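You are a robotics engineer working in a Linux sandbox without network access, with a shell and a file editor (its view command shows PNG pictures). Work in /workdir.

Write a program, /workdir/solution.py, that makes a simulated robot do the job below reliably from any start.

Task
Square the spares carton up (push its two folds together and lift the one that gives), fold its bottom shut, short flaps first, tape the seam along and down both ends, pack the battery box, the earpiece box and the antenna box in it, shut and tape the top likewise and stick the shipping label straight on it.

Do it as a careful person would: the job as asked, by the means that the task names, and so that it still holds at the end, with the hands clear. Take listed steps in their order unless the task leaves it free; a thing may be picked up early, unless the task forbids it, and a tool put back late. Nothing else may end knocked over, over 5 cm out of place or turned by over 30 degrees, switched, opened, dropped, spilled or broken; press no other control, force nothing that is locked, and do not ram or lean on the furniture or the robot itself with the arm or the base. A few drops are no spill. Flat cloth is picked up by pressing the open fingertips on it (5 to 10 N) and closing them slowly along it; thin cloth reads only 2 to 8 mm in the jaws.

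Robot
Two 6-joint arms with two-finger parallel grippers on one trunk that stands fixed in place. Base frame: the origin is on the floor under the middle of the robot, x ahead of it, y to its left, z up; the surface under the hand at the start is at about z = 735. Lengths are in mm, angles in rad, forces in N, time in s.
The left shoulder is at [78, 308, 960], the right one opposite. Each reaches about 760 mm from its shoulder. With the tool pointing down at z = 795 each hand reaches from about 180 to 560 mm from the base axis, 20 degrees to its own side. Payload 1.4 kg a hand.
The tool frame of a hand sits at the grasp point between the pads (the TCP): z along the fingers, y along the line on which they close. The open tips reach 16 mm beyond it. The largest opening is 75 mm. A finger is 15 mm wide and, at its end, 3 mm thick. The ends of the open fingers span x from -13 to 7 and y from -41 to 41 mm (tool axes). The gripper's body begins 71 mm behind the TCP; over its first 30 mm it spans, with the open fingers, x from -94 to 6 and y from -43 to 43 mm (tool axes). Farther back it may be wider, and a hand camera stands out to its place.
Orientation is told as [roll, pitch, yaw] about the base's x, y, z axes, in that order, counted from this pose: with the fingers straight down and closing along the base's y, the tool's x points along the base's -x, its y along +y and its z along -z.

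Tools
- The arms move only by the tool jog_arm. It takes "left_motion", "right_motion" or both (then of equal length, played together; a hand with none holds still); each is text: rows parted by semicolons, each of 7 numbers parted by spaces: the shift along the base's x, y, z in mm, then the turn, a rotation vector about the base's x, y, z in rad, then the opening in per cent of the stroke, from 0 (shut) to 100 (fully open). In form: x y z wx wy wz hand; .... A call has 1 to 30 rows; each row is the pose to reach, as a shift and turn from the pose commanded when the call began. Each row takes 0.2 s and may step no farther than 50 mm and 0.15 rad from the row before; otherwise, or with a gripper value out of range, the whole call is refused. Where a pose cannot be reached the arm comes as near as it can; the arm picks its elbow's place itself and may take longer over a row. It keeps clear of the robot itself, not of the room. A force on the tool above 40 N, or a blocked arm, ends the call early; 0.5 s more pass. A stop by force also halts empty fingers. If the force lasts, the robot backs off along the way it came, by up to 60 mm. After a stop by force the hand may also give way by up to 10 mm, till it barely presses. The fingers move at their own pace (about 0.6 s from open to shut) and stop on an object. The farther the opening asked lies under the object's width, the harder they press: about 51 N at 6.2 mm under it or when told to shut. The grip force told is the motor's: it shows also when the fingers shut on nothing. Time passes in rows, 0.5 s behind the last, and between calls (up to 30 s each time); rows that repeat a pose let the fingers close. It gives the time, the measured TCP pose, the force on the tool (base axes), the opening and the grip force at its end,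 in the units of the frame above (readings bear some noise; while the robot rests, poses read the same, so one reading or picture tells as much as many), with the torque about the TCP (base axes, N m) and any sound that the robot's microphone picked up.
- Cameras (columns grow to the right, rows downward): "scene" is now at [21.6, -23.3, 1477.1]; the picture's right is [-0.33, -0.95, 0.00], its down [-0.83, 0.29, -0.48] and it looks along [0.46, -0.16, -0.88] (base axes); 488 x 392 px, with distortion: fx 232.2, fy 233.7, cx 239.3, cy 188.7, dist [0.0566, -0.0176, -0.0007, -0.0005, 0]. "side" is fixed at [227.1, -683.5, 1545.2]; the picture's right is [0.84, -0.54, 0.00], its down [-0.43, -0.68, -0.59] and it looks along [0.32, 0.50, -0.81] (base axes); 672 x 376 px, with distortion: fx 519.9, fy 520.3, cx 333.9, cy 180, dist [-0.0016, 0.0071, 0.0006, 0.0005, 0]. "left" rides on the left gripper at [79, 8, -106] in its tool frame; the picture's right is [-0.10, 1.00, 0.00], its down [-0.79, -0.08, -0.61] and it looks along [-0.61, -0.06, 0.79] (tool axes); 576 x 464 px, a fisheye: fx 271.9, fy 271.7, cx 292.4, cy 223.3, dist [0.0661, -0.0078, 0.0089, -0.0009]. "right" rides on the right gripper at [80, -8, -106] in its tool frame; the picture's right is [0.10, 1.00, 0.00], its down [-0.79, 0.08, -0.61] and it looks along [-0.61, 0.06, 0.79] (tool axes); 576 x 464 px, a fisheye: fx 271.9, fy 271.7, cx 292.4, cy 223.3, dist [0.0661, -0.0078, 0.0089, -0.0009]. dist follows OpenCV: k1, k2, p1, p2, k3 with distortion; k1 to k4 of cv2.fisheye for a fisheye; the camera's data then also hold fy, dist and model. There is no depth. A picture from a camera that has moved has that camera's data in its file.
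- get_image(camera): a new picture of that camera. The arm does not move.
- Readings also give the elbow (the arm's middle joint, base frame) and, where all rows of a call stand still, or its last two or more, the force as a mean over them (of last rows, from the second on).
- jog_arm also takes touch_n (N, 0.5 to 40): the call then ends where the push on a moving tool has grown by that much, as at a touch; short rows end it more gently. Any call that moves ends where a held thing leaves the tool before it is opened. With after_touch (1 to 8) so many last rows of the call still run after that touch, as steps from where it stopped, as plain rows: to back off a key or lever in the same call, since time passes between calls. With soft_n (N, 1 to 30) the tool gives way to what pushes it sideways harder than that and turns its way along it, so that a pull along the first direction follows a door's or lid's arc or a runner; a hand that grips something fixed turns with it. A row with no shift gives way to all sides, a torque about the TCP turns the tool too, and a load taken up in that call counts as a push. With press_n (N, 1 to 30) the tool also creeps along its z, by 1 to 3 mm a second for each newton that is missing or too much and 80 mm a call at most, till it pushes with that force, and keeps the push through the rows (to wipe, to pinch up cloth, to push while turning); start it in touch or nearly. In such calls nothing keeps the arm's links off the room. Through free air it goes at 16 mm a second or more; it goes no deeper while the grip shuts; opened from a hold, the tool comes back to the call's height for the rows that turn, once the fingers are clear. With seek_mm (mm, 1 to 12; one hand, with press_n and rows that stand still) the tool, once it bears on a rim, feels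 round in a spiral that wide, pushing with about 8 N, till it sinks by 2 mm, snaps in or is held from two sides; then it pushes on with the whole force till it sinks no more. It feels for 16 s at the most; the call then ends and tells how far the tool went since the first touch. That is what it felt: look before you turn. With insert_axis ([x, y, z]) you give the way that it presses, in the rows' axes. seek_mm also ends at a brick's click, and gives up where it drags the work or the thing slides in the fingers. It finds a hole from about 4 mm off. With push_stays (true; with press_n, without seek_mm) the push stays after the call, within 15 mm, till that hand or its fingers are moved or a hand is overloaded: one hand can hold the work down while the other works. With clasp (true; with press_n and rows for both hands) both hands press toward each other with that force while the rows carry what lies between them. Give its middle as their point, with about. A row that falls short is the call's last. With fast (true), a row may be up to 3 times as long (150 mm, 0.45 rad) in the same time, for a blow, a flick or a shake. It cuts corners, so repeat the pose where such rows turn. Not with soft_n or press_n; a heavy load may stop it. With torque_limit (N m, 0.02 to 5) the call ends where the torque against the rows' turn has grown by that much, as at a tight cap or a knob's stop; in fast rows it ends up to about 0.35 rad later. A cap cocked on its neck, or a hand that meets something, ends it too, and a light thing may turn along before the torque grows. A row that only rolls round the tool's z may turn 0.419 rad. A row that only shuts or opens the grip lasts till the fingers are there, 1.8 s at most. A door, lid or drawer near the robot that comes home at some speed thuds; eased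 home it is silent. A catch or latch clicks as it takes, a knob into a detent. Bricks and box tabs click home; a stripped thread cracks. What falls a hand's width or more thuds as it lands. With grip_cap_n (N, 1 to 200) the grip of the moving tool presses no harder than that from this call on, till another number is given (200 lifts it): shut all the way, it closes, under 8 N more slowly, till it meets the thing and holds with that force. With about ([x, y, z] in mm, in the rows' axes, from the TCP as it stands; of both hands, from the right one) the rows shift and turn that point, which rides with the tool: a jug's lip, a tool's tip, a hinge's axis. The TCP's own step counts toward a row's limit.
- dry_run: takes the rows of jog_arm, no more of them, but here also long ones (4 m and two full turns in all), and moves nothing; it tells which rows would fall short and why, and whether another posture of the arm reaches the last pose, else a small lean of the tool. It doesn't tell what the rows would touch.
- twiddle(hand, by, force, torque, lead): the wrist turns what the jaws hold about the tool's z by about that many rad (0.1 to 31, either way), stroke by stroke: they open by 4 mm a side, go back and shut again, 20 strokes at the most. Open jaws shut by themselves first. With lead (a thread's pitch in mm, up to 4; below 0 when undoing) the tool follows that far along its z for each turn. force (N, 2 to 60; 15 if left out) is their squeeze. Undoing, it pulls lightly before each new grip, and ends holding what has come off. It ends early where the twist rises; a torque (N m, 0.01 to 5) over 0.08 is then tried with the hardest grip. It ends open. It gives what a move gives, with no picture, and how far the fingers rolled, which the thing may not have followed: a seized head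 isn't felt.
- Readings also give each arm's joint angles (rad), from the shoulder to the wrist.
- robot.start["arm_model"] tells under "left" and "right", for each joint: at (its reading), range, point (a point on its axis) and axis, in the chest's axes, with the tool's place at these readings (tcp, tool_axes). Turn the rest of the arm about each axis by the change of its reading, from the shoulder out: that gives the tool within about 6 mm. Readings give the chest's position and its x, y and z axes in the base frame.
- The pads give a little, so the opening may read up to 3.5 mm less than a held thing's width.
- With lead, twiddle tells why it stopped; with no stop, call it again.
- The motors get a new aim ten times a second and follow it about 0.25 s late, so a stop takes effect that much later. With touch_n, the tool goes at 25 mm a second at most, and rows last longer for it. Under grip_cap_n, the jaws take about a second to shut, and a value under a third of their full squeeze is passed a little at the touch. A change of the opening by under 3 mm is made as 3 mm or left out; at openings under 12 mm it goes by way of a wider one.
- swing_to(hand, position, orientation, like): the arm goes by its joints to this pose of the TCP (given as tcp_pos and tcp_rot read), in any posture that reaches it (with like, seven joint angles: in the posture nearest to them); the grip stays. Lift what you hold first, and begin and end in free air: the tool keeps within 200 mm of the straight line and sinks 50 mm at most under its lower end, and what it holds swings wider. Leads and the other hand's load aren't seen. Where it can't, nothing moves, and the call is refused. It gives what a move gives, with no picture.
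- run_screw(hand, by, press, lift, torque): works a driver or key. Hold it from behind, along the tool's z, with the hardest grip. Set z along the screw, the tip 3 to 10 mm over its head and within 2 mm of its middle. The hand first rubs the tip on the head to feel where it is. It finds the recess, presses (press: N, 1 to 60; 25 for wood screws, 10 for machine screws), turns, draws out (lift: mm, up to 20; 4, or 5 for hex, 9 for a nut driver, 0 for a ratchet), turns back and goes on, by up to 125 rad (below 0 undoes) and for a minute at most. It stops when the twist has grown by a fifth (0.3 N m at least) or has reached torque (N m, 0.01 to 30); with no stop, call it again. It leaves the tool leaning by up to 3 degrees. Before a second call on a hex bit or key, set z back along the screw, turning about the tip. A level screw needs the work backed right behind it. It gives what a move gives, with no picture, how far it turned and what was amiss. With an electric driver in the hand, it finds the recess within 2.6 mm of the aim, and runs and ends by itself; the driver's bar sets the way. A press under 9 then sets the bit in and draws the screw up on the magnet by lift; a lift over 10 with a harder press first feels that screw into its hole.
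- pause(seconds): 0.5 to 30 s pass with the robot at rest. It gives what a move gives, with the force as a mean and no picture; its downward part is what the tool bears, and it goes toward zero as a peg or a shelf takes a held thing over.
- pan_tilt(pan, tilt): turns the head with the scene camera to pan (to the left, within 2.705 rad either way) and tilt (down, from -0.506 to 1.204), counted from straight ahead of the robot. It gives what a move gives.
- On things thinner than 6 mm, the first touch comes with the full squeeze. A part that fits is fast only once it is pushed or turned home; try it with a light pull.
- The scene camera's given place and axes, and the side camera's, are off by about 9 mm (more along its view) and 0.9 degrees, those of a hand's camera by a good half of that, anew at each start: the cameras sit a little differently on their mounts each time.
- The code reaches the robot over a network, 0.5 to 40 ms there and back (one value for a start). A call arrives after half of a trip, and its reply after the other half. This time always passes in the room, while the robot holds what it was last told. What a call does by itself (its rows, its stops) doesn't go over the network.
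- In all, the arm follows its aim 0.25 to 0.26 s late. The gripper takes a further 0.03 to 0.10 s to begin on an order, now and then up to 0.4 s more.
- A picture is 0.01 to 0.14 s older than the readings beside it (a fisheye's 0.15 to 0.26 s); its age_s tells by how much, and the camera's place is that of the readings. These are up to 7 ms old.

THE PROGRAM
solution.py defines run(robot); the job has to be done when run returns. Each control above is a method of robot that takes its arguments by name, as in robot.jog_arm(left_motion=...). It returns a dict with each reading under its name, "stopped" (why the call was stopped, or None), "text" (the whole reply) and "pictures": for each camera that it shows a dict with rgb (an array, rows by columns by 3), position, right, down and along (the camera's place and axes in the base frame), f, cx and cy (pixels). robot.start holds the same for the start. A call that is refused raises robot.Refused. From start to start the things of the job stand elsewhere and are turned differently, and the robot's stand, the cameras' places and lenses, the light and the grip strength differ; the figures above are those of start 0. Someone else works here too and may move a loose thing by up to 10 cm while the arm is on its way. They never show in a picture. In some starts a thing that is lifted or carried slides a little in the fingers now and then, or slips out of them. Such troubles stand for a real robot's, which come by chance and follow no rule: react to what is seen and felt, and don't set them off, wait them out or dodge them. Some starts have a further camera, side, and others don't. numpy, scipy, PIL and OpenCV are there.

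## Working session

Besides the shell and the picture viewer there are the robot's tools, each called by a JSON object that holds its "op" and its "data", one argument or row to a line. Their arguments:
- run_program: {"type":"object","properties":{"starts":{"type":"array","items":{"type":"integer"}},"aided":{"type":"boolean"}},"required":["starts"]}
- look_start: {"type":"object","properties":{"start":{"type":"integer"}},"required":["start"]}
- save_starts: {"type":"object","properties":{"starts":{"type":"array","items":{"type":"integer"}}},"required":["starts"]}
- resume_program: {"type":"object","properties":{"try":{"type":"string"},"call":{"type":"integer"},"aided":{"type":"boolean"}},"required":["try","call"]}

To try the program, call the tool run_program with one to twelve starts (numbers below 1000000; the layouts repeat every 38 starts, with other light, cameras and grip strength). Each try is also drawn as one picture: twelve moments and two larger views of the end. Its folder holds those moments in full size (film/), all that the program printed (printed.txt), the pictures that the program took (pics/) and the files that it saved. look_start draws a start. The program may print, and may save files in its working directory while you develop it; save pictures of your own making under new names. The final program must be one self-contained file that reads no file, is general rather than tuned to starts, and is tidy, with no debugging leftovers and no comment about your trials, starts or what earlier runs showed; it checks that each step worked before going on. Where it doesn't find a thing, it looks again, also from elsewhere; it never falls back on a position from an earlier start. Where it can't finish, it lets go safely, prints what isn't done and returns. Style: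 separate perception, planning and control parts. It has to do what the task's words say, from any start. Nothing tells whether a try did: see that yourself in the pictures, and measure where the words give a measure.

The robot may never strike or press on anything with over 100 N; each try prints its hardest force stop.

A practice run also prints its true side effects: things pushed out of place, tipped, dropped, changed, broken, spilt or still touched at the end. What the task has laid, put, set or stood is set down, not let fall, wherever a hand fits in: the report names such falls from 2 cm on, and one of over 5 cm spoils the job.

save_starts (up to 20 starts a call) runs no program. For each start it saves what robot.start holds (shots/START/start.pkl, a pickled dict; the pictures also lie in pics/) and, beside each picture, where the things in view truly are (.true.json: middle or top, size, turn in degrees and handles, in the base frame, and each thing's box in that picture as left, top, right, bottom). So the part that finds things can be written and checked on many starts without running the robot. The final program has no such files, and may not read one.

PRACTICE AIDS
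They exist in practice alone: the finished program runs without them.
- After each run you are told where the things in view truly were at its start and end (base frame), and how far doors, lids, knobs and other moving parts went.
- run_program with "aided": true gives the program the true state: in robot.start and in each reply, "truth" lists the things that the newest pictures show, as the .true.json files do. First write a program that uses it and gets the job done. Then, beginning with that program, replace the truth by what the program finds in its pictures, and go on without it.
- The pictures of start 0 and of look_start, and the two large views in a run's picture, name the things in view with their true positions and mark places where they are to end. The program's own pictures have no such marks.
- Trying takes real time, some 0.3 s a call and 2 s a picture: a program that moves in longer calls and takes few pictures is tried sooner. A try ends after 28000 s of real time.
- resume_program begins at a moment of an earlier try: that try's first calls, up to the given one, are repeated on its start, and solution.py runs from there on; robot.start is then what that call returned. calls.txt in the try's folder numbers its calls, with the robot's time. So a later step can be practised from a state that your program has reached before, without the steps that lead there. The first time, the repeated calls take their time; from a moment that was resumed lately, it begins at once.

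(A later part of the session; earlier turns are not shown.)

```bash
cd /workdir && ls -la . src dev && wc -l src/*.py dev/*.py
```

```text
.:
total 48
drwxr-xr-x  9 agent agent 4096 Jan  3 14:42 .
drwxr-xr-x 22 root  root  4096 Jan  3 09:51 ..
drwxr-xr-x  3 agent agent 4096 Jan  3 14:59 dev
drwxr-xr-x  2 agent agent 4096 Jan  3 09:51 pics
drwxr-xr-x 75 agent agent 4096 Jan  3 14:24 runs
drwxr-xr-x 60 agent agent 4096 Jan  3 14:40 shots
-rw-r--r--  1 agent agent 1237 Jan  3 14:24 solution.py
drwxr-xr-x  2 agent agent 4096 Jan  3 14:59 src
drwxr-xr-x  3 agent agent 4096 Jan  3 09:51 start0
drwxr-xr-x  2 agent agent 4096 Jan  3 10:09 v

dev:
total 196
drwxr-xr-x 3 agent agent  4096 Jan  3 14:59 .
drwxr-xr-x 9 agent agent  4096 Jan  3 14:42 ..
drwxr-xr-x 2 agent agent  4096 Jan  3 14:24 __pycache__
-rw-r--r-- 1 agent agent  2462 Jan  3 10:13 cam.py
-rw-r--r-- 1 agent agent   320 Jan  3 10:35 crop.py
-rw-r--r-- 1 agent agent  7282 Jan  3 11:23 ctl.py
-rw-r--r-- 1 agent agent  3499 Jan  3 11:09 dbg.py
-rw-r--r-- 1 agent agent  1699 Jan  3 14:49 deckfit.py
-rw-r--r-- 1 agent agent  2269 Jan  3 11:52 fake.py
-rw-r--r-- 1 agent agent  1112 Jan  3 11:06 grip.py
-rw-r--r-- 1 agent agent   741 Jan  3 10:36 gunx.py
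-rw-r--r-- 1 agent agent 11685 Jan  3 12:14 job.py
-rw-r--r-- 1 agent agent   795 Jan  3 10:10 k0.py
-rw-r--r-- 1 agent agent  3218 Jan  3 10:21 kin.py
-rw-r--r-- 1 agent agent   338 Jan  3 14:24 label.py
-rw-r--r-- 1 agent agent   488 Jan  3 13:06 lay.py
-rw-r--r-- 1 agent agent 14336 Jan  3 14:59 lays.pkl
-rw-r--r-- 1 agent agent  1208 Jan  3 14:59 lays.py
-rw-r--r-- 1 agent agent   892 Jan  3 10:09 mont.py
-rw-r--r-- 1 agent agent  2881 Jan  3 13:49 pack.py
-rw-r--r-- 1 agent agent  9769 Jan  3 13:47 plan.py
-rw-r--r-- 1 agent agent  2861 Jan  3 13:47 roll.py
-rw-r--r-- 1 agent agent  1237 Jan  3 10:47 s1.py
-rw-r--r-- 1 agent agent  1934 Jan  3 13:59 s10.py
-rw-r--r-- 1 agent agent   593 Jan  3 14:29 s11.py
-rw-r--r-- 1 agent agent   449 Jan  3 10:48 s2.py
-rw-r--r-- 1 agent agent  1124 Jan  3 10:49 s3.py
-rw-r--r-- 1 agent agent  1410 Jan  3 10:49 s4.py
-rw-r--r-- 1 agent agent  1877 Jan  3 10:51 s5.py
-rw-r--r-- 1 agent agent  1852 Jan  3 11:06 s6.py
-rw-r--r-- 1 agent agent   935 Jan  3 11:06 s7.py
-rw-r--r-- 1 agent agent   709 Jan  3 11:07 s8.py
-rw-r--r-- 1 agent agent   644 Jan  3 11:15 s9.py
-rwxr-xr-x 1 agent agent   386 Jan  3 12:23 show.sh
-rw-r--r-- 1 agent agent   887 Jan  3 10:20 stiff.py
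-rw-r--r-- 1 agent agent   466 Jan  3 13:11 t1.py
-rw-r--r-- 1 agent agent  2785 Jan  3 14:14 tape.py
-rw-r--r-- 1 agent agent  2275 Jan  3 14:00 top.py
-rw-r--r-- 1 agent agent  2169 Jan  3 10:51 vik.py
-rw-r--r-- 1 agent agent  1231 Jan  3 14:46 vs.py
-rw-r--r-- 1 agent agent  1220 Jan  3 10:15 vu.py

src:
total 80
drwxr-xr-x 2 agent agent  4096 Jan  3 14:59 .
drwxr-xr-x 9 agent agent  4096 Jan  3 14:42 ..
-rw-r--r-- 1 agent agent  8112 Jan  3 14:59 geometry.py
-rw-r--r-- 1 agent agent 19855 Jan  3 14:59 perception.py
-rw-r--r-- 1 agent agent 29294 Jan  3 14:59 planning.py
-rw-r--r-- 1 agent agent  8343 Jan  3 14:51 things.py
   210 src/geometry.py
   345 src/perception.py
   555 src/planning.py
   236 src/things.py
    57 dev/cam.py
     7 dev/crop.py
   136 dev/ctl.py
    58 dev/dbg.py
    28 dev/deckfit.py
    44 dev/fake.py
    18 dev/grip.py
    14 dev/gunx.py
   184 dev/job.py
    18 dev/k0.py
    74 dev/kin.py
     5 dev/label.py
    10 dev/lay.py
    20 dev/lays.py
    16 dev/mont.py
    33 dev/pack.py
   188 dev/plan.py
    38 dev/roll.py
    25 dev/s1.py
    31 dev/s10.py
    15 dev/s11.py
    10 dev/s2.py
    20 dev/s3.py
    27 dev/s4.py
    36 dev/s5.py
    37 dev/s6.py
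    23 dev/s7.py
    12 dev/s8.py
     9 dev/s9.py
    14 dev/stiff.py
     8 dev/t1.py
    44 dev/tape.py
    35 dev/top.py
    31 dev/vik.py
    22 dev/vs.py
    26 dev/vu.py
  2719 total
```

```bash
cd /workdir && cat src/geometry.py src/things.py
```

```text
"""Squares a flat carton up, tapes its bottom, packs three boxes, tapes the top and sticks the label on.

Lengths are in mm and forces in N. Angles are in degrees, but for those of the joints, which are in rad.
The parts: geometry, the things of the job, perception, planning, control, and the steps of the job.
"""
from dataclasses import dataclass, field, replace
from itertools import product

import cv2
import numpy as np
from scipy.spatial.transform import Rotation

# ======================================================================================================================
# Geometry
# ======================================================================================================================

EX, EY, EZ = np.eye(3)
ZERO = np.zeros(3)
DOWN = np.diag([-1.0, 1.0, -1.0])                       # tool axes with the fingers straight down
AHEAD = np.array([[0, 0, 1.0], [0, 1, 0], [-1, 0, 0]])  # tool axes with all joints at zero
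HANDS = ('left', 'right')
OTHER = {'left': 'right', 'right': 'left'}
ARM_FOOT = {'left': np.array([60.0, 300.0, 960.0]), 'right': np.array([60.0, -300.0, 960.0])}
LOWEST = np.array([-2.58, -1.535, -1.535, -1.535, -1.535, -2.059])
HIGHEST = np.array([2.58, 2.059, 1.483, 1.535, 1.535, 2.059])
UPPER_ARM, FOREARM, FOREARM_BEND = 264.0, np.hypot(245, 60), np.arctan2(60, 245)
TIP = 16.0                                              # from the TCP to the fingertips
STROKE = 0.75                                           # mm of opening for one per cent


class Failed(Exception):
    """A step could not be done; the text says what was amiss."""


def vec(*numbers):
    return np.array(numbers, float)


def norm(v):
    return np.linalg.norm(v, axis=-1)


def unit(v):
    return v / norm(v)[..., None]


def sin(angle):
    return np.sin(np.radians(angle))


def cos(angle):
    return np.cos(np.radians(angle))


def ramp(value, low, high):
    return np.clip((value - low) / (high - low), 0, 1)


def heading(v):
    return np.degrees(np.arctan2(v[1], v[0]))


def wrapped(angle, period=360):
    return (angle + period / 2) % period - period / 2


def spin(axis, radians):
    """Rotation matrices about a coordinate axis, for one angle or an array of them."""
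    c, s = np.cos(radians), np.sin(radians)
    R = np.zeros(np.shape(radians) + (3, 3))
    i, j = (axis + 1) % 3, (axis + 2) % 3
    R[..., axis, axis], R[..., i, i], R[..., j, j], R[..., j, i], R[..., i, j] = 1, c, c, s, -s
    return R


def rx(angle):
    return spin(0, np.radians(angle))


def ry(angle):
    return spin(1, np.radians(angle))


def rz(angle):
    return spin(2, np.radians(angle))


def from_rotvec(v):
    return Rotation.from_rotvec(v).as_matrix()


def rotvec(R):
    return Rotation.from_matrix(R).as_rotvec()


def frame(z, x):
    """Axes with this z, and with their x as near to this x as can be."""
    z = unit(z)
    x = unit(x - z * (x @ z))
    return np.column_stack([x, np.cross(z, x), z])


def attitude(tilt, toward, roll=0.0):
    """Tool axes: the fingers tilted from straight down toward a heading, then rolled about themselves."""
    return rz(toward) @ ry(-np.asarray(tilt)) @ DOWN @ rz(roll)


def grid(*choices):
    """One column for each list of choices, with a row for each of their combinations."""
    return np.array(list(product(*choices)), float).T


def between(a, b, share):
    """The pose a share of the way from pose a to pose b."""
    return a[0] + (b[0] - a[0]) * share, from_rotvec(rotvec(b[1] @ a[1].T) * share) @ a[1]


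def links(hand, joints):
    """Shoulder, elbow, start of the forearm, wrist, wrist hub and TCP, and the tool's axes, for joints (..., 6)."""
    R = spin(2, joints[..., 0])
    shoulder = ARM_FOOT[hand] + R @ vec(20, 0, 0)
    R = R @ spin(1, joints[..., 1])
    elbow = shoulder + R @ vec(0, 0, UPPER_ARM)
    R = R @ spin(1, joints[..., 2])
    fore, wrist = elbow + R @ vec(40, 0, 55), elbow + R @ vec(245, 0, 60)
    R = R @ spin(1, joints[..., 3])
    hub = wrist + R @ vec(74, 0, 0)
    R = R @ spin(2, -joints[..., 4]) @ spin(0, joints[..., 5])
    return shoulder, elbow, fore, wrist, hub, hub + R @ vec(166.3, 0, -44), R @ AHEAD


def tool_pose(hand, joints):
    return links(hand, joints)[5:]


def solve(hand, p, R):
    """The joints for tool poses (..., 3), (..., 3, 3), and their least margin to a limit: below 0 is out of reach."""
    hub = p - 166.3 * R[..., 2] - 44 * R[..., 0] - ARM_FOOT[hand]
    swing = np.arctan2(hub[..., 1], hub[..., 0])
    M = spin(2, -swing) @ R @ AHEAD.T
    pitch = np.arctan2(-M[..., 2, 0], M[..., 0, 0])
    out, up = np.hypot(hub[..., 0], hub[..., 1]) - 20 - 74 * np.cos(pitch), hub[..., 2] + 74 * np.sin(pitch)
    span = np.hypot(out, up)
    bend = np.arccos(np.clip((span ** 2 - UPPER_ARM ** 2 - FOREARM ** 2) / (2 * UPPER_ARM * FOREARM), -1, 1))
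    shoulder = np.arctan2(out, up) - np.arctan2(FOREARM * np.sin(bend), UPPER_ARM + FOREARM * np.cos(bend))
    elbow = bend - np.pi / 2 + FOREARM_BEND
    joints = np.stack([swing, shoulder, elbow, pitch - shoulder - elbow, -np.arcsin(np.clip(M[..., 1, 0], -1, 1)),
                       np.arctan2(-M[..., 1, 2], M[..., 1, 1])], -1)
    margin = np.minimum(joints - LOWEST, HIGHEST - joints).min(-1)
    return joints, np.minimum(margin, (UPPER_ARM + FOREARM - 8 - span) / 100)


def jacobian(hand, joints):
    """6 x 6: the TCP's shift and turn for a unit turn of each joint."""
    shoulder, elbow, _, wrist, hub, p, R = links(hand, joints)
    pitch_axis = spin(2, joints[0]) @ EY
    axes = [EZ, pitch_axis, pitch_axis, pitch_axis, np.cross(pitch_axis, unit(hub - wrist)), R[:, 2]]
    at = [ARM_FOOT[hand], shoulder, elbow, wrist, hub, hub]
    return np.column_stack([np.r_[np.cross(axis, p - point), axis] for axis, point in zip(axes, at)])


class Block:
    """A box in the room: its middle, its axes and its half sizes."""

    def __init__(self, middle, R, half):
        self.middle, self.R, self.half = np.array(middle, float), R, np.array(half, float)

    def gap(self, points):
        d = np.abs((points - self.middle) @ self.R) - self.half
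        return norm(np.maximum(d, 0)) + np.minimum(d.max(-1), 0)

    def faces(self):
        """The six faces, each as four corners."""
        square = vec((-1, -1), (1, -1), (1, 1), (-1, 1))
        unit_faces = np.array([np.insert(square, axis, side, 1) for axis in range(3) for side in (-1, 1)])
        return self.middle + (unit_faces * self.half) @ self.R.T


class Balls:
    """A body in the room, covered by balls."""

    def __init__(self, middles, radii):
        self.middles, self.radii = middles.reshape(-1, 3), np.broadcast_to(radii, middles.shape[:-1]).ravel()

    def gap(self, points):
        squares = (points ** 2).sum(-1)[..., None] - 2 * points @ self.middles.T + (self.middles ** 2).sum(-1)
        return (np.sqrt(np.maximum(squares, 0)) - self.radii).min(-1)


PLATFORM = Block((-32, 0, 593), np.eye(3), (200, 390, 300))
MAST = Block((0, 0, 1250), np.eye(3), (50, 50, 350))
HAND_BALLS = vec((-44, 0, -200, 42), (-44, 0, -150, 42), (-66, 0, -92, 42), (-26, 0, -92, 42),
                 (79, 0, -106, 20), (35, 0, -125, 14))
FINGER_BALLS = vec((-3, 2, 9, 8), (-8, 5, -8, 13), (-18, 9, -32, 20), (-34, 12, -58, 26))
ARM_RADII = vec(40, 40, 40, 40, 37, 37, 37, 37, 40)


def tool_balls(grip, held=None):
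    """Balls (x, y, z, radius in tool axes) that cover the hand at this opening, and what it holds."""
    finger = FINGER_BALLS + vec(0, grip * STROKE / 2, 0, 0)
    return np.vstack([HAND_BALLS, finger, finger * vec(1, -1, 1, 1)] + ([] if held is None else [held]))


def arm_balls(hand, joints, tool):
    """The middles (..., n, 3) and radii (n) of balls that cover an arm, from the shoulder out, and its tool."""
    shoulder, elbow, fore, wrist, _, p, R = links(hand, joints)
    arm = [shoulder + (elbow - shoulder) * share for share in (0.3, 0.55, 0.8, 1)]
    arm += [fore + (wrist - fore) * share for share in (0, 0.25, 0.5, 0.75, 1)]
    middles = np.concatenate([np.stack(arm, -2), p[..., None, :] + tool[:, :3] @ np.swapaxes(R, -1, -2)], -2)
    return middles, np.r_[ARM_RADII, tool[:, 3]]
from geometry import *

# ======================================================================================================================
# The things of the job
# ======================================================================================================================

TABLE = 735.0
HALF_LONG, HALF_WIDE, FLAP = 123.5, 88.5, 85.0          # the carton's outside
RIM_BOTTOM_UP, RIM_UPRIGHT = 920.0, 836.0               # height of the upper flaps' creases
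SIDES = {'left': -EX, 'right': EX, 'front': -EY, 'back': EY}
SHORT_FLAPS, LONG_FLAPS = ('right', 'left'), ('back', 'front')
BOX_SIZES = {'battery box': (90, 52, 28), 'earpiece box': (70, 50, 32), 'antenna box': (120, 34, 26)}
LABEL_LONG, LABEL_WIDE, FEEDER_TOP = 114.0, 76.0, 810.0


def sheet(corner, one_way, other_way):
    return np.array([corner, corner + one_way, corner + one_way + other_way, corner + other_way])


@dataclass(frozen=True)
class Placed:
    """A thing's place on the table. Its own axes are a (along it), b (across it) and z."""
    x: float
    y: float
    yaw: float

    @property
    def xy(self):
        return vec(self.x, self.y)

    @property
    def R(self):
        return rz(self.yaw)

    @property
    def a(self):
        return self.R[:, 0]

    @property
    def b(self):
        return self.R[:, 1]

    @property
    def origin(self):
        return vec(self.x, self.y, TABLE)

    def at(self, along, across=0.0, up=0.0):
        return self.world(vec(along, across, up))

    def world(self, points):
        return self.origin + points @ self.R.T

    def local(self, points):
        return (points - self.origin) @ self.R

    def put(self, spot):
        return replace(self, x=spot.x, y=spot.y, yaw=spot.yaw)

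    def toward(self, spot, share):
        x, y = self.xy + (spot.xy - self.xy) * share
        return replace(self, x=x, y=y, yaw=self.yaw + wrapped(spot.yaw - self.yaw) * share)

    def near(self, spot, distance, angle):
        return norm(self.xy - spot.xy) < distance and abs(wrapped(self.yaw - spot.yaw)) < angle

    def block(self, middle, half):
        return Block(self.at(*middle), self.R, half)

    def faces(self):
        return np.concatenate([block.faces() for block in self.blocks()])


@dataclass(frozen=True)
class Table(Placed):
    """The table, placed by its front left corner."""

    def faces(self):
        return self.world(sheet(ZERO, 300 * EX, -800 * EY))[None]

    def blocks(self):
        return [self.block((450, -900, -35), (450, 900, 35))]

    def inside(self, points):
        """How far points lie from the front and left edges."""
        local = self.local(points)
        return np.minimum(local[..., 0], -local[..., 1])


@dataclass(frozen=True)
class Leaflet(Placed):
    """The leaflet, placed by the middle of its foot; it leans back along a."""

    def faces(self):
        return self.world(sheet(-210 * EY, 420 * EY, vec(67, 0, 132)))[None]

    def blocks(self):
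        return [Block(self.at(93, 0, 120), self.R @ ry(27), (30, 210, 150))]


@dataclass(frozen=True)
class Feeder(Placed):
    """The label feeder, placed by the middle of the label that it offers at its end toward -a."""

    def blocks(self):
        return [self.block((26, 0, 37.5), (59, 60, 37.5))]


@dataclass(frozen=True)
class Label(Placed):
    z: float = FEEDER_TOP

    def faces(self):
        corner = vec(-LABEL_LONG / 2, -LABEL_WIDE / 2, self.z - TABLE)
        return self.world(sheet(corner, LABEL_LONG * EX, LABEL_WIDE * EY))[None]

    def blocks(self):
        return [self.block((0, 0, self.z - TABLE), (LABEL_LONG / 2, LABEL_WIDE / 2, 1))]


@dataclass(frozen=True)
class Box(Placed):
    name: str = ''
    floor: float = TABLE

    @property
    def size(self):
        return vec(*BOX_SIZES[self.name])

    def blocks(self):
        return [self.block((0, 0, self.floor - TABLE + self.size[2] / 2), self.size / 2)]


@dataclass(frozen=True)
class Gun(Placed):
    """The tape gun, lying on its side; a points from the handle to the roller and b to the roll and the blade."""
    MIDDLE = 29.0
    ROLL, ROLLER, HANDLE = vec(31, 7.5, 0), vec(140, -49.5, 0), vec(-93, -17, 0)
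    GRIP, BALANCE, WEIGHT = vec(-54, -17, -4), vec(33, -5, 0), 5.4
    BALLS = vec((31, 7.5, 0, 58), (140, -49.5, 15, 14), (140, -49.5, -15, 14), (120, -35, 15, 18), (120, -35, -15, 18),
                (92, -25, 0, 30), (-90, -17, 0, 18), (-115, -17, 0, 18), (-140, -17, 0, 18))

    @property
    def origin(self):
        return vec(self.x, self.y, TABLE + self.MIDDLE)

    def blocks(self):
        return [self.block(self.HANDLE, (60, 11, 16)), self.block(self.ROLL, (50, 50, self.MIDDLE)),
                self.block((112, -35, 0), (42, 28, self.MIDDLE))]

    def faces(self):
        """The handle and the roll."""
        rim = self.ROLL + 24 * EZ + 55 * rz(np.arange(14) * 30.0)[:, :, 0]
        top = [[self.ROLL + 24 * EZ, *rim[i:i + 3]] for i in range(0, 12, 2)]
        side = [sheet(rim[i], rim[i + 1] - rim[i], -48 * EZ) for i in range(12)]
        return np.concatenate([self.blocks()[0].faces(), self.world(np.array(top + side))])


@dataclass(frozen=True)
class Tube(Placed):
    """The carton as it lies, placed by the middle of the long wall on the table; its top flaps point along b.

    Its short walls lean toward a and rise by the angle: that is 2 when it is flat and 90 when it is square.
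    """
    angle: float = 2.0
    HALF_FLOOR, WALL, HALF_DEEP = 120.0, 170.0, 136.0

    def section(self):
        """The corners of its outside, from the fold at -a round by the table."""
        rise = vec(cos(self.angle), 0, sin(self.angle)) * self.WALL + vec(0, 0, 7)
        foot = vec(self.HALF_FLOOR + 3 * sin(self.angle), 0, 0)
        return np.array([-foot, foot, foot + rise, -foot + rise])

    def faces(self):
        corners = self.section() - self.HALF_DEEP * EY
        sides = np.roll(corners, -1, 0) - corners
        return self.world(np.array([sheet(c, side, 2 * self.HALF_DEEP * EY) for c, side in zip(corners, sides)]))

    def blocks(self):
        low, high = self.section().min(0), self.section().max(0)
        return [self.block((low + high) / 2, (high - low) / 2 + self.HALF_DEEP * EY)]


@dataclass(frozen=True)
class Carton(Placed):
    """The carton as it stands, placed by the middle of its rim, with the angles of its upper flaps.

    A flap stands up at 0 and lies flat at 90. The skew turns the short walls out of square.
    """
    rim: float = RIM_BOTTOM_UP
    skew: float = 0.0
    left: float = 0.0
    right: float = 0.0
    front: float = 0.0
    back: float = 0.0

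    @property
    def origin(self):
        return vec(self.x, self.y, self.rim)

    @property
    def play(self):
        """About how far it may be out of square: a taped bottom or folded flaps hold it."""
        return 4.0 if self.rim == RIM_BOTTOM_UP and self.left + self.right < 120 else 0.5

    def crease(self, side):
        """The middle of a flap's crease, axes there (outward, along it, up), and its half length."""
        short = side in SHORT_FLAPS
        outward = self.R @ rz(self.skew * short) @ SIDES[side]
        reach = self.R @ rz(self.skew * (not short)) @ SIDES[side] * ((HALF_LONG if short else HALF_WIDE) - 2)
        middle = self.origin + reach + (-2 if short else 2) * EZ
        return middle, frame(EZ, outward), HALF_WIDE if short else HALF_LONG

    def wall(self, side):
        middle, R, half = self.crease(side)
        height = middle[2] - TABLE
        return Block(middle - height / 2 * EZ, R, (2, half, height / 2))

    def flap(self, side):
        middle, R, half = self.crease(side)
        R = R @ ry(-getattr(self, side))
        return Block(middle + R[:, 2] * FLAP / 2, R, (2, half - 4, FLAP / 2))

    def blocks(self, without=()):
        return [part(side) for side in SIDES if side not in without for part in (self.wall, self.flap)]

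    def body(self):
        """The carton up to its rim, as one block."""
        height = self.rim + 4 - TABLE
        return self.block((0, 0, 4 - height / 2), (HALF_LONG, HALF_WIDE, height / 2))

    def faces(self):
        floor = [self.body().faces()[4]] if self.rim == RIM_UPRIGHT else []
        return np.array([block.faces()[1] for block in self.blocks()] + floor)

    def shut(self):
        return replace(self, left=90, right=90, front=90, back=90)
```

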